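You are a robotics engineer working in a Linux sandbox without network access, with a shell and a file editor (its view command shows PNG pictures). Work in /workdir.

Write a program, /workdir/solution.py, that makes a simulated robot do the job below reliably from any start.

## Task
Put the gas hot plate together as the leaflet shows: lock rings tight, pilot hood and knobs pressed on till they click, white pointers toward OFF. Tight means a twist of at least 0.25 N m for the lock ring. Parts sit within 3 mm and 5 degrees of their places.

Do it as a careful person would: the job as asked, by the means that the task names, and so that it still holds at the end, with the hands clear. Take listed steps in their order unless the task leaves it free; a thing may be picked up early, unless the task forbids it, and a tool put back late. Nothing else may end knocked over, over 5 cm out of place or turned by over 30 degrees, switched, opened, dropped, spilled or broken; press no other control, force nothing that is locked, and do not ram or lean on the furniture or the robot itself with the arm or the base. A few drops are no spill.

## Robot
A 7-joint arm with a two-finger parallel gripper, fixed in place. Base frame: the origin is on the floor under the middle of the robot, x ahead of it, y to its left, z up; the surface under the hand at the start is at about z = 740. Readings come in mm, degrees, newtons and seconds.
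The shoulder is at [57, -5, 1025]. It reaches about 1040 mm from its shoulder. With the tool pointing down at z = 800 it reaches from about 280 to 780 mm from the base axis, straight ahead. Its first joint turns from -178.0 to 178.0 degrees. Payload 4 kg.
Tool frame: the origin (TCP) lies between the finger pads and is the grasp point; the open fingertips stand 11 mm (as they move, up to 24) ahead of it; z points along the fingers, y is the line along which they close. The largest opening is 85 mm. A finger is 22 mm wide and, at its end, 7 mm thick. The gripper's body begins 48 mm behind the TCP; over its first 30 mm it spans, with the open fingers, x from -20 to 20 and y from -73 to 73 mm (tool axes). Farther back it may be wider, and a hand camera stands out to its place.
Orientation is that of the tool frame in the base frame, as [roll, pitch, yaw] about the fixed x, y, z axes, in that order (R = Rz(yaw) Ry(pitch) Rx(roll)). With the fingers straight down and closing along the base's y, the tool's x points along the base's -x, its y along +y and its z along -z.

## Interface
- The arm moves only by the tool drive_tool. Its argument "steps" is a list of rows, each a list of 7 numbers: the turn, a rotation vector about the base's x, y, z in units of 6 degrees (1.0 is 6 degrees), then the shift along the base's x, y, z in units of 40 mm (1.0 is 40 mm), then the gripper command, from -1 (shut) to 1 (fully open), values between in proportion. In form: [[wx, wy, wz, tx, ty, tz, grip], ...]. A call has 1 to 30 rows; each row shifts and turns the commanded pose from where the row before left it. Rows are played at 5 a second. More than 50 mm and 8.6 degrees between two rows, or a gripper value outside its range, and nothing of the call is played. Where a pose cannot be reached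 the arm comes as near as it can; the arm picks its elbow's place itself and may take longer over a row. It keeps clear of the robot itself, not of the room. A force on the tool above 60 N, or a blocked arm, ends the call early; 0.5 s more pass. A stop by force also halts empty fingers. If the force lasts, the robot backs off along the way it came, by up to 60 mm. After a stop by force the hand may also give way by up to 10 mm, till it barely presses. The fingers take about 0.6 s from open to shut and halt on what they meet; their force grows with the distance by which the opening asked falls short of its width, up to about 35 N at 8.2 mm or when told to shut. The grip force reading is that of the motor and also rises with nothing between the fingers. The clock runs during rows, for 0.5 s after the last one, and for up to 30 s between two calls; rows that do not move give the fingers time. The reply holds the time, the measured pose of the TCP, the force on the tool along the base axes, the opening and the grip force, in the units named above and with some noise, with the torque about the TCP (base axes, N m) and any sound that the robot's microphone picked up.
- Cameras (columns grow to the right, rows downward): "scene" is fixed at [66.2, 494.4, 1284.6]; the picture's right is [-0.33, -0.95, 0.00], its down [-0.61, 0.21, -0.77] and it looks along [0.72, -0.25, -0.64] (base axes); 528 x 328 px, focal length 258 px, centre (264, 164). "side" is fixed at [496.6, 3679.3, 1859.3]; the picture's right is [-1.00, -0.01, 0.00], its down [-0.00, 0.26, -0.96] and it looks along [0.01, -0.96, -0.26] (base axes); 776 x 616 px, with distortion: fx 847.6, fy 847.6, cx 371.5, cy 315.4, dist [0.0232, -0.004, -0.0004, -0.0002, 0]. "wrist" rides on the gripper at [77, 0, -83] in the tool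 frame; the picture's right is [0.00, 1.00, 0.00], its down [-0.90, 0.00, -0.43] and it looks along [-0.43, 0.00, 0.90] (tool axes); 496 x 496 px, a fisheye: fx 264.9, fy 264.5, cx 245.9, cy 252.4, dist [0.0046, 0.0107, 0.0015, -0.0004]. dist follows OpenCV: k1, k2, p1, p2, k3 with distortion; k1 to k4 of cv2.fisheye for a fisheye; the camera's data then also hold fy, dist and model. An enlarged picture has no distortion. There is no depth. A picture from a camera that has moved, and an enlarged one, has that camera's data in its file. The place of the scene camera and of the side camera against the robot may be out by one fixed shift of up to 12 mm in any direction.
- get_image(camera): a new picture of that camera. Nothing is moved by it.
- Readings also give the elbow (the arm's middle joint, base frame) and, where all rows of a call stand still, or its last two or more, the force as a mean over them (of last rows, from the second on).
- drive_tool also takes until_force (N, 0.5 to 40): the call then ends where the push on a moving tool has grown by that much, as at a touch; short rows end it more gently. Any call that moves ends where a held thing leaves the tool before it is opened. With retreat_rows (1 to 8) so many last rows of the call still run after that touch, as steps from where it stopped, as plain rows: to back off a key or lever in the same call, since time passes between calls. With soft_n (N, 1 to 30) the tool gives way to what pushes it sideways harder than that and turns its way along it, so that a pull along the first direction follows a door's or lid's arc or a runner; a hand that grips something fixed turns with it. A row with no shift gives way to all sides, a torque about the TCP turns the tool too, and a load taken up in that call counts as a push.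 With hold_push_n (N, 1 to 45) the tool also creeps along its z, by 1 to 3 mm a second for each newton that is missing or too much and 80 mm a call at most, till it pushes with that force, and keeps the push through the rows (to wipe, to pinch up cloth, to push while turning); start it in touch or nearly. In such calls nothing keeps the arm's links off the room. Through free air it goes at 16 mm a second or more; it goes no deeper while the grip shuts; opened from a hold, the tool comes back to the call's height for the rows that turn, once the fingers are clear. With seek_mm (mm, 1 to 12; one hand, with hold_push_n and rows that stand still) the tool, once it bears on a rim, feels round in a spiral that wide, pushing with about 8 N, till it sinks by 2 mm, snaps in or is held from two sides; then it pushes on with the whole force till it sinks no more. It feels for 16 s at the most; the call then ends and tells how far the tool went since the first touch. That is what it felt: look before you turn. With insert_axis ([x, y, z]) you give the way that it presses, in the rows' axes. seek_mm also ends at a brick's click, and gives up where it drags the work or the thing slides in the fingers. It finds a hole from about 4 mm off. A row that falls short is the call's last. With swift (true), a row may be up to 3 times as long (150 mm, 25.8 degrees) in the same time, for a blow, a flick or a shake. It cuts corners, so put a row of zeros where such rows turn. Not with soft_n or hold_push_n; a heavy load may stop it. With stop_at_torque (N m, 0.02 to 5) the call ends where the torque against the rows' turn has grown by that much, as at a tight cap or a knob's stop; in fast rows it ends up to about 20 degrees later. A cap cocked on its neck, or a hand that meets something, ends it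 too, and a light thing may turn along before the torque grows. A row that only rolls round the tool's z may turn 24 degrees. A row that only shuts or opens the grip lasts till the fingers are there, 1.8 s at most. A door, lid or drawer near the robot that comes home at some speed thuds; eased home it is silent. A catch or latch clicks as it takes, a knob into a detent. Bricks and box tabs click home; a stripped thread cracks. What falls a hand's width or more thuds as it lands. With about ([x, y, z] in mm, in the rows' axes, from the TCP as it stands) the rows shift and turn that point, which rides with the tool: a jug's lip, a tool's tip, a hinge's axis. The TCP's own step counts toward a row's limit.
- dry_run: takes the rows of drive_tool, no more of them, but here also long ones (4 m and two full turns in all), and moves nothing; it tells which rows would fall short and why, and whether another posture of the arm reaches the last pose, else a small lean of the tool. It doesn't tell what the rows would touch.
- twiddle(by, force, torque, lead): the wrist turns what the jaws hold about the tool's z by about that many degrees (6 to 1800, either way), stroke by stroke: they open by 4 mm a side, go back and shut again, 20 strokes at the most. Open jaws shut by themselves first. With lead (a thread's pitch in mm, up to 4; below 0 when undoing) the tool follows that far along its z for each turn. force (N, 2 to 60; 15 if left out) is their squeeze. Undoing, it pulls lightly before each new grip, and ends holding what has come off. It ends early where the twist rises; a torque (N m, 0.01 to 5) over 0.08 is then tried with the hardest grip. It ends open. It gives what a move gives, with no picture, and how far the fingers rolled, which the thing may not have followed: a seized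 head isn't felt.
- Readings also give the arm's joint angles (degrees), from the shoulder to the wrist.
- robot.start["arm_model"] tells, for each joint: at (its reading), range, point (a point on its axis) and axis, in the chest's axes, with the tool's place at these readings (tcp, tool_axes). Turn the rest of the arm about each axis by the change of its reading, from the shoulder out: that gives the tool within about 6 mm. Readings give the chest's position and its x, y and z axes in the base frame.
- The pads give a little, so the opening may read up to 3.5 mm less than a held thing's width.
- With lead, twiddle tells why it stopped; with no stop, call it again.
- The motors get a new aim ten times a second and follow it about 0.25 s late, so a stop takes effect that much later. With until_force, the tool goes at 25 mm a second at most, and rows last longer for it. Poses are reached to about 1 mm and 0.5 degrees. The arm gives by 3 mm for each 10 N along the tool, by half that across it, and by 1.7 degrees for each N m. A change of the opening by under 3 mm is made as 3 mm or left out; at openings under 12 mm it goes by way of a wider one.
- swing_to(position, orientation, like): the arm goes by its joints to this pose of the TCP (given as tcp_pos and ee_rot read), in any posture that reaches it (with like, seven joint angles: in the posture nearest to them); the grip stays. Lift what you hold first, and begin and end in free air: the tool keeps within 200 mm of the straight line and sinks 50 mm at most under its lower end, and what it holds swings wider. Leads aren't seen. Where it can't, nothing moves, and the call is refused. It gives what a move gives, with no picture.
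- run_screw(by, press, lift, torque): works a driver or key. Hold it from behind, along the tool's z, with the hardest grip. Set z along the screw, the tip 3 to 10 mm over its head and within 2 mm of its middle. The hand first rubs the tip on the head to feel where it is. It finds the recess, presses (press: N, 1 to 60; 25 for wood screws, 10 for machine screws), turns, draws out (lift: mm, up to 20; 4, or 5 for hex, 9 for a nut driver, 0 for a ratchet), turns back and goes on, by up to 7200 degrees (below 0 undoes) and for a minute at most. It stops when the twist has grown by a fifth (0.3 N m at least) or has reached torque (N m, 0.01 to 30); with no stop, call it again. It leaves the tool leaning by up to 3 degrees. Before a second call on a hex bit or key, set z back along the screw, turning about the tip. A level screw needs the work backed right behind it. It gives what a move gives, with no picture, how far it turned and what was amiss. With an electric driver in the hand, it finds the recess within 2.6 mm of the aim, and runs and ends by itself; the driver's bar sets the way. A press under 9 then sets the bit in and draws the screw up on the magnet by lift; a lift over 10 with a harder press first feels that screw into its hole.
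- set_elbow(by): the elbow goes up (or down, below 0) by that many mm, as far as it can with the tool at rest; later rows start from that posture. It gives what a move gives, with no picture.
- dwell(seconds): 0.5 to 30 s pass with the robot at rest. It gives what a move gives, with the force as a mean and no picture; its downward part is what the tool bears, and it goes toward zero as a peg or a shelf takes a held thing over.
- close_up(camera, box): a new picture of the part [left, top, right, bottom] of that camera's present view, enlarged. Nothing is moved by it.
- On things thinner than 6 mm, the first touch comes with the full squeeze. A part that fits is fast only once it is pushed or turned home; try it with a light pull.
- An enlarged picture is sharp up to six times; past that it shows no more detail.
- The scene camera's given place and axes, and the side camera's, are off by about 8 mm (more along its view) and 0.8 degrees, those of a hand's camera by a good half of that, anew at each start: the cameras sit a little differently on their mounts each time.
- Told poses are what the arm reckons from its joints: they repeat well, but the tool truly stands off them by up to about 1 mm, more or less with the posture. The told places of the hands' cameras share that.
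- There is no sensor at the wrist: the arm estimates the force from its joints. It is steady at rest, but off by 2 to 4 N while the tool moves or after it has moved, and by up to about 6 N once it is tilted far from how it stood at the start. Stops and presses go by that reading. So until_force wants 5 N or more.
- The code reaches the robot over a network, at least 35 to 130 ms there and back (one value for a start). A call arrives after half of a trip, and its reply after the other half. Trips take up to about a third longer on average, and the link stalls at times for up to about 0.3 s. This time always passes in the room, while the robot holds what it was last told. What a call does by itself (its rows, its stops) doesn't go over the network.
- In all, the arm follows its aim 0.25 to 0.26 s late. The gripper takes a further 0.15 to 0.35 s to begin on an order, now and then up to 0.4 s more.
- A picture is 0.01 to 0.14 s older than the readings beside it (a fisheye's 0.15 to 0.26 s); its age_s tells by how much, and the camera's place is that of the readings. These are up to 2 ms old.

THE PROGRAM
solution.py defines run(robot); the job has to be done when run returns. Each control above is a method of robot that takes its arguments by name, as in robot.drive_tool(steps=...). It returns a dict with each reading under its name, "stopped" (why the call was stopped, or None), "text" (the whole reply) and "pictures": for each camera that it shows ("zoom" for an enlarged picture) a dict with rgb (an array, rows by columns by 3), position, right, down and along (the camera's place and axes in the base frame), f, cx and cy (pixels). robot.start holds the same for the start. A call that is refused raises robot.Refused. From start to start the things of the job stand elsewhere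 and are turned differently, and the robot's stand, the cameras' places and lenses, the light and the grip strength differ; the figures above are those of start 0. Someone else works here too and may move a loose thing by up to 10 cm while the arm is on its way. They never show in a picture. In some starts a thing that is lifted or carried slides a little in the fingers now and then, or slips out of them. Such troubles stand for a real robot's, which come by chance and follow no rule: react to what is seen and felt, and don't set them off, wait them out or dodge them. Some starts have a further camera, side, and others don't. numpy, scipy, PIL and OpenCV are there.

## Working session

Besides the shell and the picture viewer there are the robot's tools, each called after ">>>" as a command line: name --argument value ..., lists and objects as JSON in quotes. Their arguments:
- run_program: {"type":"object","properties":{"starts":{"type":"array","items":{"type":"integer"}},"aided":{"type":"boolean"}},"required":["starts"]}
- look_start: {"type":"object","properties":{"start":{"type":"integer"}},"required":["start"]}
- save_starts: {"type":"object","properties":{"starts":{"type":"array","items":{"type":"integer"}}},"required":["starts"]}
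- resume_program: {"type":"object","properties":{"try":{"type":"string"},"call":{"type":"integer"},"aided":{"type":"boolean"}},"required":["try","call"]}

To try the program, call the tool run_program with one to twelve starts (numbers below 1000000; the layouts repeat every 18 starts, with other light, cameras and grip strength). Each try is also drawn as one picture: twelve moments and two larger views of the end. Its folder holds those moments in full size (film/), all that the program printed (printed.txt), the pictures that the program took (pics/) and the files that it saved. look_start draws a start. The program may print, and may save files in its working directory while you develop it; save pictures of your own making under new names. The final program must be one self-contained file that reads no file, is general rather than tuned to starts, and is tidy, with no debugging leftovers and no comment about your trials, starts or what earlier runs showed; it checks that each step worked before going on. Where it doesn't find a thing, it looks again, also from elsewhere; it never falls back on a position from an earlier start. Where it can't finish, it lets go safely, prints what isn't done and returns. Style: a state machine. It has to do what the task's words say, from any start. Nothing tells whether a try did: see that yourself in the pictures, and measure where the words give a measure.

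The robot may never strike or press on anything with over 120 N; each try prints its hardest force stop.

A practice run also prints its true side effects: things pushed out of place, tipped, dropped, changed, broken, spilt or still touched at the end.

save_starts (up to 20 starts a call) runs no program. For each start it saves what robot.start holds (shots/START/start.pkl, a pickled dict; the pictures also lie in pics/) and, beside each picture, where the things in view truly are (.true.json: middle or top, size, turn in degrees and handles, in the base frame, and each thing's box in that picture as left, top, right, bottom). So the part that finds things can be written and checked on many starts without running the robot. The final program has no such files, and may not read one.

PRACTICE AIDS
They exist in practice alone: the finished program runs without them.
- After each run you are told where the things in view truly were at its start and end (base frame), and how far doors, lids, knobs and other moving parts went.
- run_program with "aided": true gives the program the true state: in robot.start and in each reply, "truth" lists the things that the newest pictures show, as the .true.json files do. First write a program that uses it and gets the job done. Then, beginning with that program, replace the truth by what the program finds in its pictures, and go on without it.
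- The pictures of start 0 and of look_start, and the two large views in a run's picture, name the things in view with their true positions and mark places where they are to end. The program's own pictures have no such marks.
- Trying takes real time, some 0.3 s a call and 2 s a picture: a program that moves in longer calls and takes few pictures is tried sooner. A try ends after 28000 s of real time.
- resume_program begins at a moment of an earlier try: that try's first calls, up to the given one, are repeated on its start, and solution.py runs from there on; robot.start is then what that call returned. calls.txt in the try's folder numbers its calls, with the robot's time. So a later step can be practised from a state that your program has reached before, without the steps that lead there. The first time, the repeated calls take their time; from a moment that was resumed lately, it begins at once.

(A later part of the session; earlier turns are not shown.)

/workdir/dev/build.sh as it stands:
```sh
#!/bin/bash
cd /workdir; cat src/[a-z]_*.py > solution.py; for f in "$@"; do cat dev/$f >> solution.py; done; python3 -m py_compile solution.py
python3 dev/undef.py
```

```bash
cd /workdir && cat src/a_geom.py; sed -n 1,60p src/b_parts.py
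```

```text
"""Assembles the two-burner gas hot plate in the order of its leaflet.

Lengths are in mm and angles in degrees, in the base frame unless said otherwise.
"""
from collections import Counter
from copy import copy
from dataclasses import dataclass, replace
from enum import Enum, auto
from functools import lru_cache
from itertools import combinations, combinations_with_replacement, compress, product

import cv2
import numpy as np
from scipy.optimize import least_squares
from scipy.spatial.transform import Rotation


class Trouble(Exception):
    """A step did not go as it should; the state machine looks again."""


# ---------------------------------------------------------------- geometry

UP = np.array([0.0, 0.0, 1.0])


def rotation(vector):
    """The matrix of a rotation vector given in degrees."""
    return cv2.Rodrigues(np.radians(np.asarray(vector, float)))[0]


def rot_x(angle):
    return rotation([angle, 0, 0])


def rot_y(angle):
    return rotation([0, angle, 0])


def rot_z(angle):
    return rotation([0, 0, angle])


def turn_vector(matrix):
    return Rotation.from_matrix(matrix).as_rotvec(degrees=True)


def wrap(angle, period=360.0):
    return (angle + period / 2) % period - period / 2


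def ramp(values, zero, one):
    return np.clip((values - zero) / (one - zero), 0, 1)


def bearing(vector):
    return float(np.degrees(np.arctan2(vector[1], vector[0])))


def angle_between(a, b):
    return float(np.degrees(np.arctan2(np.linalg.norm(np.cross(a, b)), np.dot(a, b))))


def length(vector):
    return float(np.linalg.norm(vector))


def flat_distance(a, b):
    return float(np.hypot(a[0] - b[0], a[1] - b[1]))


class Pose:
    """A rigid placement; `pose @ x` applies it to another pose or to points."""

    def __init__(self, p=(0.0, 0.0, 0.0), R=None):
        self.p = np.array(p, float)
        self.R = np.eye(3) if R is None else np.array(R, float)

    def __matmul__(self, other):
        if isinstance(other, Pose):
            return Pose(self.p + self.R @ other.p, self.R @ other.R)
        return np.asarray(other, float) @ self.R.T + self.p

    def inverse(self):
        return Pose(-self.R.T @ self.p, self.R.T)

    def local(self, points):
        return (np.asarray(points, float) - self.p) @ self.R

    def shifted(self, shift):
        return Pose(self.p + shift, self.R)

    def turned(self, matrix, pivot):
        return Pose(pivot + matrix @ (self.p - pivot), matrix @ self.R)

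    def turn_to(self, other):
        return turn_vector(other.R @ self.R.T)

    def toward(self, other, share):
        return Pose(self.p + share * (other.p - self.p), rotation(share * self.turn_to(other)) @ self.R)

    @property
    def yaw(self):
        return bearing(self.R[:, 0])

    @property
    def tilt(self):
        return angle_between(self.R[:, 2], UP)


def slab(start, way, low, high):
    """Where segments (0 at their start, 1 at their end) enter and leave a slab."""
    way = np.where(np.abs(way) < 1e-9, 1e-9, way)
    first, second = (low - start) / way, (high - start) / way
    return np.minimum(first, second), np.maximum(first, second)


def line_points(a, b, spacing):
    a, b = np.asarray(a, float), np.asarray(b, float)
    count = max(1, int(length(b - a) / spacing))
    points = a + np.outer((np.arange(count) + 0.5) / count, b - a)
    return points, np.tile((b - a) / length(b - a), (count, 1))


class Tube:
    """An upright cylinder, hollow if it has a bore."""

    def __init__(self, radius, bottom, top, bore=0.0, at=(0.0, 0.0)):
        self.radius, self.bottom, self.top, self.bore = radius, bottom, top, bore
        self.at = np.array(at, float)

    def crossed(self, start, way, grow):
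        enter, leave = slab(start[:, 2], way[:, 2], self.bottom - grow, self.top + grow)
        enter, leave = np.maximum(enter, 0), np.minimum(leave, 1)
        a, d = start[:, :2] - self.at, way[:, :2]
        closest = np.clip(-(a * d).sum(1) / np.maximum((d * d).sum(1), 1e-9), enter, leave)
        radii = [np.linalg.norm(a + d * t[:, None], axis=1) for t in (closest, enter, leave)]
        return ((enter < leave) & (radii[0] < self.radius + grow)
                & (np.maximum(radii[1], radii[2]) > self.bore - grow if self.bore else True))

    def distance(self, points):
        radial = np.linalg.norm(points[..., :2] - self.at, axis=-1)
        across = radial - self.radius
        if self.bore:
            across = np.maximum(across, self.bore - radial)
        along = np.maximum(self.bottom - points[..., 2], points[..., 2] - self.top)
        return (np.hypot(np.maximum(across, 0), np.maximum(along, 0))
                + np.minimum(np.maximum(across, along), 0))

    def circle(self, radius, z, spacing):
        a = np.linspace(0, 2 * np.pi, max(12, int(2 * np.pi * radius / spacing)), endpoint=False)
        return (np.c_[self.at + radius * np.c_[np.cos(a), np.sin(a)], np.full(len(a), z)],
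                np.c_[-np.sin(a), np.cos(a), 0 * a])

    def edges(self, eye, spacing):
        curves = [self.circle(r, z, spacing) for r in (self.radius, self.bore) if r
                  for z in (self.bottom, self.top)]
        way = eye[:2] - self.at
        if np.linalg.norm(way) > self.radius:
            half = np.arccos(self.radius / np.linalg.norm(way))
            for a in np.radians(bearing(way)) + np.array([-half, half]):
                xy = self.at + self.radius * np.array([np.cos(a), np.sin(a)])
                curves.append(line_points([*xy, self.bottom], [*xy, self.top], spacing))
        return curves

    def skin(self, spacing):
        heights = np.linspace(self.bottom, self.top, 2 + int((self.top - self.bottom) / spacing))
        return np.vstack([self.circle(self.radius, z, spacing)[0] for z in heights])


class Box:
    """A block given by its ranges along the three axes."""

    def __init__(self, xs, ys, zs):
        self.low, self.high = np.sort(np.array([xs, ys, zs], float), axis=1).T

    def crossed(self, start, way, grow):
        enter, leave = slab(start, way, self.low - grow, self.high + grow)
        return np.maximum(enter.max(1), 0) < np.minimum(leave.min(1), 1)

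    def distance(self, points):
        beyond = np.maximum(self.low - points, points - self.high)
        return np.linalg.norm(np.maximum(beyond, 0), axis=-1) + np.minimum(beyond.max(-1), 0)

    def edges(self, eye, spacing):
        corners = np.array([np.where(pick, self.high, self.low) for pick in np.ndindex(2, 2, 2)])
        return [line_points(a, b, spacing) for a, b in combinations(corners, 2) if (a != b).sum() == 1]

    def skin(self, spacing):
        ticks = [np.linspace(a, b, 2 + int((b - a) / spacing)) for a, b in zip(self.low, self.high)]
        points = np.stack(np.meshgrid(*ticks), -1).reshape(-1, 3)
        return points[self.distance(points) > -1e-6]


class Mark:
    """A rectangle painted on a part, about the origin of its own frame."""

    def __init__(self, frame, wide, long):
        self.corners = frame @ (np.array([[1, 1, 0], [-1, 1, 0], [-1, -1, 0], [1, -1, 0]]) * [wide, long, 0] / 2)

    def edges(self, eye, spacing):
        return [line_points(a, b, spacing / 2) for a, b in zip(self.corners, np.roll(self.corners, 1, 0))]


def crossed(solids, start, end, grow=0.0):
    """Which of the segments from `start` to `end` pass through any of the solids."""
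    start, end = np.broadcast_arrays(start, end)
    return np.any([solid.crossed(start, end - start, grow) for solid in solids], axis=0)


def clearance(solids, points):
    return np.min([solid.distance(points) for solid in solids], axis=0)


# ---------------------------------------------------------------- the hand's shape

def tip_reach(opening):
    """How far the fingertips stand ahead of the TCP."""
    return float(np.interp(opening, [0, 10, 25, 40, 55, 70, 85], [23.8, 24.3, 23.8, 22.3, 19.8, 16.0, 10.8]))


def mirrored(blocks):
    return [Box((-wide, wide), side * np.array(ys), zs) for wide, ys, zs in blocks for side in (-1, 1)]


@lru_cache(maxsize=None)
def gripper_solids(opening):
    """The fingers, and the links with the palm, in the tool frame."""
    tip, half = tip_reach(opening), opening / 2
    fingers = mirrored([(11, (half, half + 7), (tip - 38, tip)), (9, (half + 7, half + 13.5), (tip - 38, tip - 7))])
    elbow = 61.5 + opening / 12
    links = mirrored([(19, (max(half - 2, 0), half + 22), (tip - 44, tip - 35)),
                      (19, (max(half - 2, 0), half + 32), (tip - 57, tip - 44)),
                      (19, (min(half, 12), max(half + 32, (half + 32 + elbow) / 2)), (tip - 70, tip - 57)),
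                      (19, (min(half, 12), max(half + 32, elbow)), (-95, tip - 70))])
    return fingers, links + [Box((-20, 20), (-38, 38), (-90, -48))]


def hand_hides(points, eye, opening, grow=2.0):
    """Which points the gripper hides from the eye; all in the tool frame."""
    fingers, links = gripper_solids(round(opening))
    return crossed(fingers + links, points, eye, grow)


@lru_cache(maxsize=None)
def hand_points(opening):
    """Points on the fingers, and on the hand's body with its camera and the wrist."""
    fingers, links = gripper_solids(opening)
    body = [Tube(40, -180, -85), Tube(48, -360, -180), Box((-58, -38), (-19, 19), (-135, -88)),
            Box((62, 98), (-16, 16), (-122, -78)), Box((30, 84), (-48, 48), (-176, -130))]
    return (np.vstack([solid.skin(6) for solid in fingers]),
            np.vstack([solid.skin(12) for solid in links] + [solid.skin(18) for solid in body]))


# ---------------------------------------------------------------- the kit

ALL_ROUND = tuple(range(0, 360, 15))
LEGS = list(product((-69, 69), repeat=2))


@dataclass(frozen=True)
class Grip:
    """A patch of a part for the pads, which close along y of `frame` once that is turned by one of `turns`."""
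    width: float
    zs: tuple
    xs: tuple = (0.0, 0.0)
    y: float = 0.0
    turns: tuple = ALL_ROUND
    steady: bool = True       # whether the part can be fitted from this grip
    frame: Pose = Pose()
    give: float = 4.5         # how much less than the width the jaws may read on the part


@dataclass(eq=False)
```

```bash
cd /workdir && cat src/c_vision.py src/d_plate.py
```

```text
# ---------------------------------------------------------------- pictures

NOMINAL_MOUNT = Pose([77.0, 0.0, -83.0], rot_y(-25.5) @ rot_z(90))


class Lens:
    """Projection of a pinhole or fisheye picture; a pixel's centre has whole coordinates."""

    def __init__(self, picture):
        self.focal = np.array([picture["f"], picture.get("fy", picture["f"])], float)
        self.centre = np.array([picture["cx"], picture["cy"]], float) - 0.5
        self.fisheye = np.array(picture["dist"], float) if picture.get("model") == "fisheye" else None

    def stretch(self, angle):
        return 1 + sum(k * angle ** (2 * i + 2) for i, k in enumerate(self.fisheye))

    def project(self, points):
        if self.fisheye is None:
            return self.centre + self.focal * points[..., :2] / np.maximum(points[..., 2:], 1e-3)
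        off_axis = np.maximum(np.linalg.norm(points[..., :2], axis=-1, keepdims=True), 1e-9)
        angle = np.arctan2(off_axis, points[..., 2:])
        return self.centre + self.focal * points[..., :2] / off_axis * angle * self.stretch(angle)

    def rays(self, pixels):
        xy = (np.asarray(pixels, float) - self.centre) / self.focal
        size = np.maximum(np.linalg.norm(xy, axis=-1, keepdims=True), 1e-9)
        angle = np.arctan(size)
        if self.fisheye is not None:
            for _ in range(6):
                angle = size / self.stretch(angle)
        return np.concatenate([xy / size * np.sin(angle), np.cos(angle)], -1)


class View:
    """A picture of the hand's camera with the tool pose and opening at which it was taken."""

    def __init__(self, picture, tool, opening, mount):
        self.rgb = np.asarray(picture["rgb"], np.float32)
        self.lens = Lens(picture)
        self.tool, self.opening, self.camera = tool, opening, tool @ mount
        self.blockers = []

    def behind(self, things):
        """The same view, for what may be hidden by these things."""
        view = copy(self)
        view.blockers = things
        return view

    def project(self, points):
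        return self.lens.project(self.camera.local(points))

    def on_plane(self, pixels, height):
        rays = self.lens.rays(pixels) @ self.camera.R.T
        return self.camera.p + rays * (height - self.camera.p[2]) / np.minimum(rays[..., 2:], -1e-3)

    def sample(self, pixels):
        pixels = np.asarray(pixels, np.float32)
        return cv2.remap(self.rgb, pixels[..., 0], pixels[..., 1], cv2.INTER_LINEAR,
                         borderMode=cv2.BORDER_REPLICATE)

    def colours(self, points):
        return self.sample(self.project(points)[None])[0]

    def sees(self, points, grow=2.0):
        """Which points lie in the picture and are not hidden by the hand or a blocker."""
        pixels = self.project(points)
        inside = np.all((pixels > 3) & (pixels < np.array(self.rgb.shape[1::-1]) - 4), axis=1)
        if self.lens.fisheye is not None:
            inside &= np.linalg.norm(pixels - self.lens.centre, axis=1) < 1.06 * self.lens.focal[0]
        inside &= ~blocked(self.blockers, points, self.camera.p)
        return inside & ~hand_hides(self.tool.local(points), self.tool.local(self.camera.p), self.opening, grow)

    def pixel_size(self, point):
        local = self.camera.local(point)
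        return (local[2] if self.lens.fisheye is None else np.linalg.norm(local)) / self.lens.focal[0]


# ---------------------------------------------------------------- fitting shapes to edges

def visible_edges(view, kind, pose):
    """Points and directions, in the kind's frame, of the edges that the view shows.

    For a dark kind only the outline counts; its directions have the background on their left.
    """
    eye = pose.local(view.camera.p)
    curves = [curve for shape in (*kind.solids, *kind.marks) for curve in shape.edges(eye, kind.spacing)]
    points, tangents = (np.vstack(column) for column in zip(*curves))
    keep = ~crossed(kind.solids, points, eye, -0.12)
    points, tangents = points[keep], tangents[keep]
    if kind.colour == "dark":
        across = np.cross(tangents, points - eye)
        across /= np.maximum(np.linalg.norm(across, axis=1, keepdims=True), 1e-9)
        left, right = (np.any([crossed(kind.solids, eye, eye + 3 * (points + side * gap * across - eye))
                               for gap in (0.3, 1.2)], axis=0) for side in (1, -1))
        tangents = np.where(left[:, None], -tangents, tangents)
        points, tangents = points[left != right], tangents[left != right]
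    keep = view.sees(pose @ points)
    return points[keep], tangents[keep]


def edge_pixels(view, pose, points, tangents):
    """Where edge points show, and the edges' directions in the picture."""
    pixels = view.project(pose @ points)
    along = view.project(pose @ (points + 0.2 * tangents)) - pixels
    return pixels, along / np.maximum(np.linalg.norm(along, axis=1, keepdims=True), 1e-9)


class EdgeMatch:
    """The picture's edges that lie next to those of a shape, `reach` away at most."""

    def __init__(self, view, kind, pose, reach):
        self.view, self.size = view, view.pixel_size(pose @ kind.middle)
        self.points, tangents = visible_edges(view, kind, pose)
        pixels, along = edge_pixels(view, pose, self.points, tangents)
        self.normals = along[:, ::-1] * [1, -1]
        window = reach / self.size
        offsets = np.arange(-np.ceil(window) - 1.25, np.ceil(window) + 1.3, 0.25)
        lines = pixels[:, None] + self.normals[:, None] * offsets[:, None]
        strength = self.profiles(kind, lines, along) if len(lines) else np.zeros((0, len(offsets) - 10))
        peaks = np.zeros_like(strength)
        peaks[:, 1:-1] = strength[:, 1:-1] * (strength[:, 1:-1] >= np.maximum(strength[:, :-2], strength[:, 2:]))
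        best = np.argmax(np.sqrt(peaks) * np.exp(-0.5 * (offsets[5:-5] / window) ** 2), axis=1)
        self.strength = peaks[np.arange(len(best)), best]
        self.targets = lines[np.arange(len(best)), best + 5]

    def profiles(self, kind, lines, along):
        """How much more the colour changes down each of the lines than across it."""
        strands = [cv2.GaussianBlur(self.view.sample(lines + step * along[:, None]), (7, 1), 1.5)
                   for step in (-1.5, -0.5, 0.5, 1.5)]
        colours = sum(strands) / 4
        change, slant = colours[:, 10:] - colours[:, :-10], (strands[3] - strands[0])[:, 5:-5]
        if kind.colour == "dark":
            return np.maximum(change.mean(2) - np.abs(slant.mean(2)) / 2, 0) * 100 / (colours[:, 10:].mean(2) + 40)
        return np.maximum(np.linalg.norm(change, axis=2) - np.linalg.norm(slant, axis=2) / 2, 0) / np.sqrt(3)

    def misses(self, pose):
        return ((self.view.project(pose @ self.points) - self.targets) * self.normals).sum(1) * self.size


@dataclass
class Fit:
    """A fitted pose, and the share of its edges that the pictures bear out."""
    pose: Pose
    support: float


def fit_shape(views, kind, guess, spread, reach, axes=np.eye(3), pivot=None):
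    """Moves a shape from a guess until its edges lie on those of the pictures.

    `spread` is how far it may plausibly shift along and turn about `axes` (six numbers), and
    `reach` how far from the guess its edges are looked for at first.
    """
    pivot = guess @ kind.middle if pivot is None else pivot
    spread = np.maximum(np.asarray(spread, float), 1e-4)

    def moved(values):
        return guess.turned(rotation(axes @ values[3:]), pivot).shifted(axes @ values[:3])

    def misses(values):
        pose = moved(values)
        return np.concatenate([match.misses(pose) for match in matches])

    x, fine = np.zeros(6), max(0.5, *(2 * view.pixel_size(pivot) for view in views))
    for window in np.geomspace(max(reach, fine), fine, 6):
        matches = [EdgeMatch(view, kind, moved(x), window) for view in views]
        strength = np.concatenate([match.strength for match in matches])
        if len(strength) < 10:
            return Fit(guess, 0.0)
        start = misses(x)
        slope = np.column_stack([(misses(x + 0.01 * e) - start) / 0.01 for e in np.eye(6)])
        for _ in range(4):
            miss = misses(x)
            weight = ramp(strength, 3, 18) / (1 + (miss / (0.3 * window)) ** 2) ** 2 / window ** 2
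            x -= np.linalg.solve(slope.T @ (slope * weight[:, None]) + np.diag(spread ** -2),
                                 slope.T @ (miss * weight) + x / spread ** 2)
    return Fit(moved(x), float(np.mean((np.abs(misses(x)) < 0.6 * fine) * ramp(strength, 3, 9))))


class EdgeMap:
    """A picture's edges, sorted by direction and widened, to try many poses of a kind quickly."""

    def __init__(self, view, kind, point, reach):
        self.view, self.kind = view, kind
        self.scale = min(1.0, 50 * view.pixel_size(point) / kind.extent)
        image = cv2.resize(view.rgb, None, fx=self.scale, fy=self.scale, interpolation=cv2.INTER_AREA)
        image = cv2.GaussianBlur(image, (0, 0), 0.6)
        right, down = (cv2.Sobel(image, -1, *order) / 6 for order in ((1, 0), (0, 1)))
        self.border = 2 * int(reach / view.pixel_size(point) * self.scale / 2 + 1)
        layers = []
        for angle in np.radians(range(0, 180, 15)):
            along, across = (np.linalg.norm(right * np.cos(a) + down * np.sin(a), axis=2)
                             for a in (angle, angle + np.pi / 2))
            sure = ramp(across - 2 * along, 2, 14).astype(np.float32)
            wide = np.max([share * cv2.dilate(sure, np.ones((size, size)))
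                           for size, share in ((1, 1), (3, 0.85), (5, 0.65), (9, 0.4))], axis=0)
            layers.append(np.pad(wide, self.border))
        self.layers = np.array(layers)
        self.shifts = np.array(list(product(range(-self.border, self.border + 1, 2), repeat=2)))

    def cells(self, pose, moves):
        """Where in the layers some of the shape's edge points fall, for each of the moves; None if few show."""
        points, tangents = visible_edges(self.view, self.kind, pose)
        if len(points) < 10:
            return None
        every = 1 + len(points) // 160
        _, along = edge_pixels(self.view, pose, points[::every], tangents[::every])
        directions = np.round(np.degrees(np.arctan2(along[:, 1], along[:, 0])) / 15).astype(int) % 12
        pixels = self.view.project((pose @ points[::every])[:, None] + moves)
        columns, rows = np.moveaxis(((pixels + 0.5) * self.scale).astype(int), -1, 0) + self.border
        return np.ravel_multi_index((directions[:, None], rows, columns), self.layers.shape, mode="clip")

    def scores(self, pose, moves):
        """The share of the shape's edges that meet the picture's, for each of the moves."""
        cells = self.cells(pose, moves)
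        return np.zeros(len(moves)) if cells is None else self.layers.take(cells).mean(0)

    def place(self, pose):
        """The pose, shifted on its level to where it meets most edges, with the share that it meets."""
        cells = self.cells(pose, np.zeros((1, 3)))
        if cells is None:
            return Fit(pose, 0.0)
        scores = self.layers.take(cells + self.shifts @ [1, self.layers.shape[2]], mode="clip").mean(0)
        middle = pose @ self.kind.middle
        pixel = self.view.project(middle) + self.shifts[scores.argmax()] / self.scale
        return Fit(pose.shifted(self.view.on_plane(pixel, middle[2]) - middle), float(scores.max()))


# ---------------------------------------------------------------- the plate and the camera's mount

def plan_view(view, centre, half, step):
    """The picture as seen from above on the level of `centre`, and each pixel's place."""
    ticks = np.arange(-half, half + step / 2, step)
    points = centre + np.stack([*np.meshgrid(ticks, ticks), np.zeros((len(ticks),) * 2)], -1)
    return view.sample(view.project(points)), points


def dark_spots(view, centre, half, step):
    """Centres of the round dark spots that are as large as the plate's holes."""
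    image, points = plan_view(view, centre, half, step)
    grey = image.mean(2)
    size = int(16 / step) | 1
    ground = cv2.morphologyEx(grey, cv2.MORPH_CLOSE, cv2.getStructuringElement(cv2.MORPH_ELLIPSE, (size, size)))
    darkest = cv2.erode(grey, np.ones((size, size), np.uint8))
    mask = (grey < (ground + darkest) / 2) & (darkest < 0.62 * ground) & (ground > 55)
    count, labels, stats, _ = cv2.connectedComponentsWithStats(mask.astype(np.uint8))
    spots = []
    for index in range(1, count):
        wide, high, area = stats[index, 2] * step, stats[index, 3] * step, stats[index, 4] * step ** 2
        slack = 1.5 + step
        if max(abs(wide - 2 * HOLE_RADIUS), abs(high - 2 * HOLE_RADIUS)) <= slack and area > 0.68 * wide * high:
            spots.append(points[labels == index].mean(0))
    return np.array(spots).reshape(-1, 3)


def find_plate(view, height):
    """The plate's pose from the pattern of its holes, or None."""
    ahead = view.on_plane(view.lens.centre - [0, 60], height)
    spots = dark_spots(view, ahead, 380, 1.0)
    best, best_count = None, 5
    for a, b in combinations(spots, 2):
        for i, j in combinations(range(len(HOLES)), 2):
            span = length(HOLES[j] - HOLES[i])
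            if span > 100 and abs(length(b - a) / span - 1) < 0.06:
                turn = rot_z(bearing(b - a) - bearing(HOLES[j] - HOLES[i]))
                pose = Pose((a + b) / 2 - turn @ (HOLES[i] + HOLES[j]) / 2, turn)
                gaps = np.linalg.norm((pose @ HOLES)[:, None] - spots, axis=2).min(1)
                count = np.sum(1 - gaps[gaps < 9] / 72)
                if count > best_count:
                    best, best_count = pose, count
    return best


def hole_sightings(view, plate, slack):
    """Pairs of a hole (plate frame) and the pixel at which it shows."""
    sightings = []
    for hole in HOLES[view.sees(plate @ HOLES, HOLE_RADIUS)]:
        spots = dark_spots(view, plate @ hole, slack + 10, 0.25)
        if len(spots) == 1 and flat_distance(spots[0], plate @ hole) < slack:
            sightings.append((hole, view.project(spots[0])))
    return sightings


def calibrate(views, plate, mount, trust):
    """Refines the camera's mount and the plate's pose; `trust` weighs the height that is given for it.

    A small tilt of the tool against its readings is solved for too, or it would falsify the others.
    """
    def apply(change):
        new_mount = Pose(mount.p + change[:3], rotation(change[3:6]) @ mount.R)
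        for view in views:
            view.camera = view.tool.turned(rotation([*change[10:], 0]), view.tool.p) @ new_mount
        return new_mount, Pose(plate.p + change[6:9], rot_z(change[9]) @ plate.R)

    def residuals(change):
        _, pose = apply(change)
        return np.concatenate([view.project(pose @ hole) - pixel for view, hole, pixel in sightings]
                              + [np.full(8, trust * change[8]), change[10:]])

    x, misses = np.zeros(12), np.ones(1)
    for slack in (18, 5):
        _, pose = apply(x)
        sightings = [(view, *seen) for view in views for seen in hole_sightings(view, pose, slack)]
        if len(sightings) < 20:
            raise Trouble("too few of the plate's holes show")
        result = least_squares(residuals, x, loss="soft_l1", f_scale=0.5)
        x, misses = result.x, result.fun
    if np.median(np.abs(misses)) > 0.8:
        raise Trouble("the pictures of the plate do not agree")
    return apply(x)


def face_plate(views, plate):
    """Of the two poses that fit the holes, the one whose outline the pictures bear out."""
    return max((plate, plate @ Pose(R=rot_z(180))),
               key=lambda pose: fit_shape(views, PLATE_TOP, pose, np.zeros(6), 1.0).support)
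```

```bash
cd /workdir && cat src/e_find.py; dev/build.sh; cat dev/undef.py; awk 'length>120' solution.py | wc -l; wc -l solution.py; python3 -m pyflakes solution.py 2>&1 | head
```

```text
# ---------------------------------------------------------------- finding the loose parts

def tint(rgb):
    return np.log((rgb[..., ::2] + 8) / (rgb[..., 1:2] + 8))


def grid(xs, ys, z):
    return np.array([[x, y, z] for x in xs for y in ys], float)


def disc(radius):
    points = grid(*[np.linspace(-radius, radius, 15)] * 2, 0)
    return points[np.linalg.norm(points, axis=1) <= radius]


class Palette:
    """Tells colours apart by those of the plate's grey top and of the table around it."""

    def __init__(self, views, plate):
        def colours(points, blockers):
            return np.vstack([view.colours(points)[view.behind(blockers).sees(points)] for view in views])

        top = colours(plate @ grid(range(-170, 171, 20), range(-130, 81, 20), 0), [])
        table = colours(plate @ grid([*range(-330, -200, 10), *range(210, 331, 10)], range(-120, 81, 20),
                                     -PLATE_HEIGHT), [Thing(PLATE, plate)])
        self.grey = np.median(tint(top[top.max(1) <= np.median(top.max(1))]), axis=0)
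        self.table = np.median(tint(table), axis=0)
        self.brightness = np.median(table.mean(1))

    def share(self, colour, rgb):
        """How well, from 0 to 1, each pixel has the named colour."""
        tints = tint(rgb)
        if colour == "table":
            return ramp(np.linalg.norm(tints - self.table, axis=-1), 0.2, 0.1)
        if colour == "red":
            return ramp(tints[..., 0] - self.grey[0], 0.45, 0.65)
        if colour == "brass":
            return ramp(tints[..., 1] - self.grey[1], -0.42, -0.56)
        neutral = ramp(np.linalg.norm(tints - self.grey - [-0.02, 0.05], axis=-1), 0.26, 0.16)
        light = ramp(rgb.mean(-1) / self.brightness, 0.55, 0.8)
        return neutral * {"dark": 1 - light, "grey": light, "neutral": 1}[colour]


@lru_cache(maxsize=None)
def section(kind, yaw):
    """Points inside a kind's section at its level, and in a band around it, 2 mm apart."""
    half = 2 * int(kind.extent / 2 + 6)
    ticks = np.arange(-half, half + 1, 2.0)
    points = np.stack([*np.meshgrid(ticks, ticks), np.full((len(ticks),) * 2, kind.level)], -1)
    inside = clearance(kind.solids, points @ rot_z(yaw)) < 0
    away = 2 * cv2.distanceTransform((~inside).astype(np.uint8), cv2.DIST_L2, 3)
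    return points, inside, (away > 4) & (away < 11)


def find_parts(view, kinds, palette, table):
    """Everything on the table that has the colour and the section of one of the kinds."""
    ahead = view.on_plane(view.lens.centre - [0, 50], table)
    found = []
    for kind in kinds:
        image, places = plan_view(view, ahead + UP * kind.level, min(view.camera.p[2] - table, 400), 2.0)
        colour = palette.share("neutral" if kind.glossy else kind.colour, image).astype(np.float32)
        yaws = range(0, 90, 5) if kind is GRATE else [0]
        scores = np.array([cv2.filter2D(colour, -1, inside / inside.sum() - band / band.sum())
                           for _, inside, band in (section(kind, yaw) for yaw in yaws)])
        best = scores.max(0)
        for row, column in np.argwhere((best > 0.55) & (best == cv2.dilate(best, np.ones((11, 11))))):
            yaw = yaws[scores[:, row, column].argmax()]
            points, inside, band = section(kind, yaw)
            origin = places[row, column] - UP * kind.level
            ground = palette.share("table", view.colours(origin + points[band])).mean()
            score = float(best[row, column] * min(1.0, 0.3 + ground))
            if score > 0.55 and view.sees(origin + points[inside]).mean() > 0.8:
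                found.append(Thing(kind, Pose(origin, rot_z(yaw)), score, doubt=3.0))
    return found


def overlap(a, b):
    return flat_distance(a.middle, b.middle) < 0.9 * (a.kind.radius + b.kind.radius)


def among(thing, others):
    return any(other.kind is thing.kind and overlap(thing, other) for other in others)


def clash(a, b):
    """Whether two things cannot both be there; under a grate there is room for the other parts."""
    return overlap(a, b) and (a.kind is GRATE) == (b.kind is GRATE)


def distinct(things, merit):
    """Of things that clash, the best; but none ousts a much larger one, or a much smaller one that is sure."""
    def ousts(other, thing):
        ratio = thing.kind.radius / other.kind.radius
        return clash(thing, other) and ratio < 2 and (ratio > 0.5 or thing.doubt > 0)

    kept = []
    for thing in sorted(things, key=merit, reverse=True):
        if not any(ousts(other, thing) for other in kept):
            kept.append(thing)
    return kept


def arrivals(before, now, kind, palette, level):
    """Pixels, with scores, around which a view that was taken twice shows new edges enough for a kind."""
    def steepness(image):
        slopes = [cv2.Sobel(cv2.GaussianBlur(image, (0, 0), 0.8), -1, *order) / 8 for order in ((1, 0), (0, 1))]
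        return np.hypot(*slopes).max(2)

    ahead = now.on_plane(now.lens.centre - [0, 50], level)
    (old, _), (new, places) = (plan_view(view, ahead, 1.5 * (now.camera.p[2] - level), 1.0) for view in (before, now))
    fresh = ramp(steepness(new) - 1.3 * cv2.dilate(steepness(old), None), 0.8, 3)
    fresh *= now.sees(places.reshape(-1, 3), 5).reshape(fresh.shape)
    fresh *= 0.4 + 0.6 * cv2.dilate(palette.share(kind.colour, new), None, iterations=2)
    kernel = cv2.getStructuringElement(cv2.MORPH_ELLIPSE, (2 * int(1.1 * kind.extent) + 5,) * 2)
    scores = cv2.filter2D(fresh, -1, kernel / (20 * kind.radius), borderType=cv2.BORDER_CONSTANT)
    scores = cv2.GaussianBlur(scores, (0, 0), kind.radius / 5)
    peaks = (scores > 0.12) & (scores == cv2.dilate(scores, np.ones_like(kernel)))
    return list(zip(now.project(places[peaks]), scores[peaks]))


def refit(views, thing, reach, turn=3.0):
    """Fits a thing that rests at a known height and tilt, from its pose so far."""
    kind, pose = thing.kind, thing.pose
    on_side = 20 < pose.tilt < 160
    spread = [reach, reach, 0.2, 3 * turn * (abs(pose.tilt - 90) < 1 and kind.symmetry > 0), 0,
              turn * (on_side or kind.symmetry > 0)]
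    return fit_shape(views, kind, pose, spread, reach, rot_z(bearing(pose.R[:, 2])))


def fit_held(view, kind, hold):
    """The fit of a part in the fingers, in which it may have slid down or turned."""
    tool = view.tool
    pads, spread = tool @ (18 * UP), [3, 0.7, 2, 3 if kind.large else 1, 4, 3 if kind.symmetry else 0.5]

    def fit_from(pose):
        return fit_shape([view], kind, pose, spread, 3, tool.R, pads)

    best = fit_from(tool @ hold)
    slides = [-slid * UP for slid in (0, 3, 6, 9)]
    shifts = grid((-4, 0, 4), [0], 0) @ tool.R.T if kind is HOOD else [0]
    for sure, turns in (0.78, [0]), (0.62, range(-20, 21, 10) if kind.large else range(-40, 41, 10)):
        if best.support < sure:
            fits = [fit_from((tool @ hold).turned(rotation(turn * tool.R[:, 1]), pads).shifted(slide + shift))
                    for turn, slide, shift in product(turns, slides, shifts)]
            other = max(fits, key=lambda fit: fit.support)
            best = other if other.support > best.support + 0.08 else best
    return fit_from(best.pose)


def attitudes(kind, tilts):
    """Orientations with these tilts, so near to each other that a fit finds what lies between."""
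    rolls = np.arange(0, kind.symmetry or 1, 6 if kind.large else 15)
    return [rot_z(yaw) @ rot_y(tilt) @ rot_z(roll) for tilt in tilts for roll in rolls
            for yaw in np.linspace(0, 360, max(1, round(28 * np.sin(np.radians(tilt)))), endpoint=False)]


def likely_poses(view, thing, tilts, levels, reach):
    """The poses that best meet the picture's edges, of those that rest on a level near the thing."""
    kind = thing.kind.with_inner_edges() if len(tilts) > 1 else thing.kind
    pixel = view.project(thing.middle)
    edges, tries = EdgeMap(view, kind, thing.middle, reach), []
    for axes, level in product(attitudes(kind, tilts), levels):
        middle = view.on_plane(pixel, level - ((kind.skin - kind.middle) @ axes[2]).min())
        tries.append(edges.place(Pose(middle - axes @ kind.middle, axes)))
    return [fit.pose for fit in sorted(tries, key=lambda fit: -fit.support)]


def best_resting(views, kind, poses):
    fits = [refit(views, Thing(kind, pose), 2 + kind.extent / 12, 8) for pose in poses]
    return max((refit(views, Thing(kind, fit.pose), 1) for fit in fits), key=lambda fit: fit.support)


def examine(view, thing, table):
    """The fit of a part that lies on the table as it was laid out."""
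    return best_resting([view], thing.kind, likely_poses(view, thing, thing.kind.tilts[:1], [table], 12)[:8])


def sunk(kind, pose, plate):
    """From 0 to 1, how far a pose is ruled out by the plate's body."""
    return ramp(np.mean(clearance(PLATE.solids, plate.local(pose @ kind.skin)) < -2), 0.04, 0.25)


def ranged(views, kind, poses):
    """Poses that suit the first view, each moved along its line of sight to suit the others; the best first."""
    maps, fits = [EdgeMap(view, kind, poses[0] @ kind.middle, 2) for view in views], []
    for pose in poses:
        sight = pose @ kind.middle - views[0].camera.p
        moves = np.outer(np.linspace(-24, 24, 41), sight / length(sight))
        scores = sum(edges.scores(pose, moves) for edges in maps)
        fits.append(Fit(pose.shifted(moves[scores.argmax()]), scores.max()))
    return [fit.pose for fit in sorted(fits, key=lambda fit: -fit.support)]


def side_up(views, kind, pose):
    """The pose with that side up which the pictures show; a faint underside is looked for by itself."""
    if kind not in UNDERSIDES or 55 < pose.tilt < 125:
        return pose
    rim, (underside, proof) = kind.solids[0], UNDERSIDES[kind]
    upright, inverted = sorted((pose, pose @ Pose((rim.bottom + rim.top) * UP, rot_x(180))), key=lambda way: way.tilt)
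    return inverted if fit_shape(views, underside, inverted, [0.7, 0.7, 0.7, 1, 1, 0], 1.2).support > proof else upright


def examine_tumbled(views, sort, likely, levels, plate):
    """The fit of a part that may lie in any way, on one of the levels or on other things."""
    kind = sort.with_inner_edges()

    def free_fit(pose, reach):
        return fit_shape(views, kind, pose, [reach, reach, reach, 8, 8, 8], reach)

    def merit(fit):
        height = min((fit.pose @ kind.skin)[:, 2].min() - np.array(levels), key=abs)
        return (fit.support - 0.06 * ramp(abs(height), 1.5, 5) - 0.6 * sunk(kind, fit.pose, plate)
                - 0.6 * ramp(min(levels) - (fit.pose @ kind.skin)[:, 2].min(), 2, 10))

    poses = ranged(views, kind, likely[:80])[:20]
    poses += [kind.turned_over(pose) for pose in poses[:6] if 180 in kind.tilts]
    fits = sorted((free_fit(pose, 2 + kind.extent / 10) for pose in poses), key=merit)
    best = max((free_fit(fit.pose, 2) for fit in fits[-8:]), key=merit)
    for tilt in {kind.tilts[0], 0, 180} & set(kind.tilts):
        resting = [pose for pose in likely if abs(pose.tilt - tilt) < 1][:4]
        if resting and merit(fit := best_resting(views, kind, resting)) + 0.04 > merit(best):
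            best = replace(fit, support=fit.support + 0.04)
    return Fit(side_up(views, sort, best.pose), merit(best))


import ast,builtins,symtable,sys
src=open('/workdir/solution.py').read(); top=symtable.symtable(src,'s','exec')
G={s.get_name() for s in top.get_symbols() if s.is_assigned() or s.is_imported() or s.is_namespace()}|set(dir(builtins)); used=set()
def walk(t):
    for s in t.get_symbols():
        if s.is_referenced() and (s.is_global() or t is top):
            used.add(s.get_name())
            if s.get_name() not in G: print('UNDEFINED',s.get_name(),'in',t.get_name())
    for c in t.get_children(): walk(c)
walk(top)
tree=ast.parse(src); attrs={n.attr for n in ast.walk(tree) if isinstance(n,ast.Attribute)}
for c in [n for n in tree.body if isinstance(n,ast.ClassDef)]:
    have={f.name for f in c.body if isinstance(f,ast.FunctionDef)}|{n.attr for n in ast.walk(c) if isinstance(n,ast.Attribute) and isinstance(n.ctx,ast.Store)}|{n.target.id for n in c.body if isinstance(n,ast.AnnAssign)}
    for n in ast.walk(c):
        if isinstance(n,ast.Attribute) and isinstance(n.value,ast.Name) and n.value.id=='self' and n.attr not in have: print('NO ATTR',c.name,n.attr,n.lineno)
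    if len(sys.argv)>1: print(*[f'unused {c.name}.{f.name}\n' for f in c.body if isinstance(f,ast.FunctionDef) and f.name not in attrs and f.name[0]!='_'],end='')
if len(sys.argv)>1: print('unused',G-used-set(dir(builtins)))
0
2178 solution.py
python3.13: No module named pyflakes
```

```bash
cd /workdir && python3 dev/undef.py x | grep -v "Job\." ; grep -n -i -E "truth|open\(|pickle|debug|start [0-9]" solution.py | head; cp solution.py dev/solution_v3.py; rm -rf src_v3; cp -r src src_v3; md5sum solution.py
```

```text
unused {'run'}
710791e1498b4160d98bd19eb5976aa6  solution.py
```

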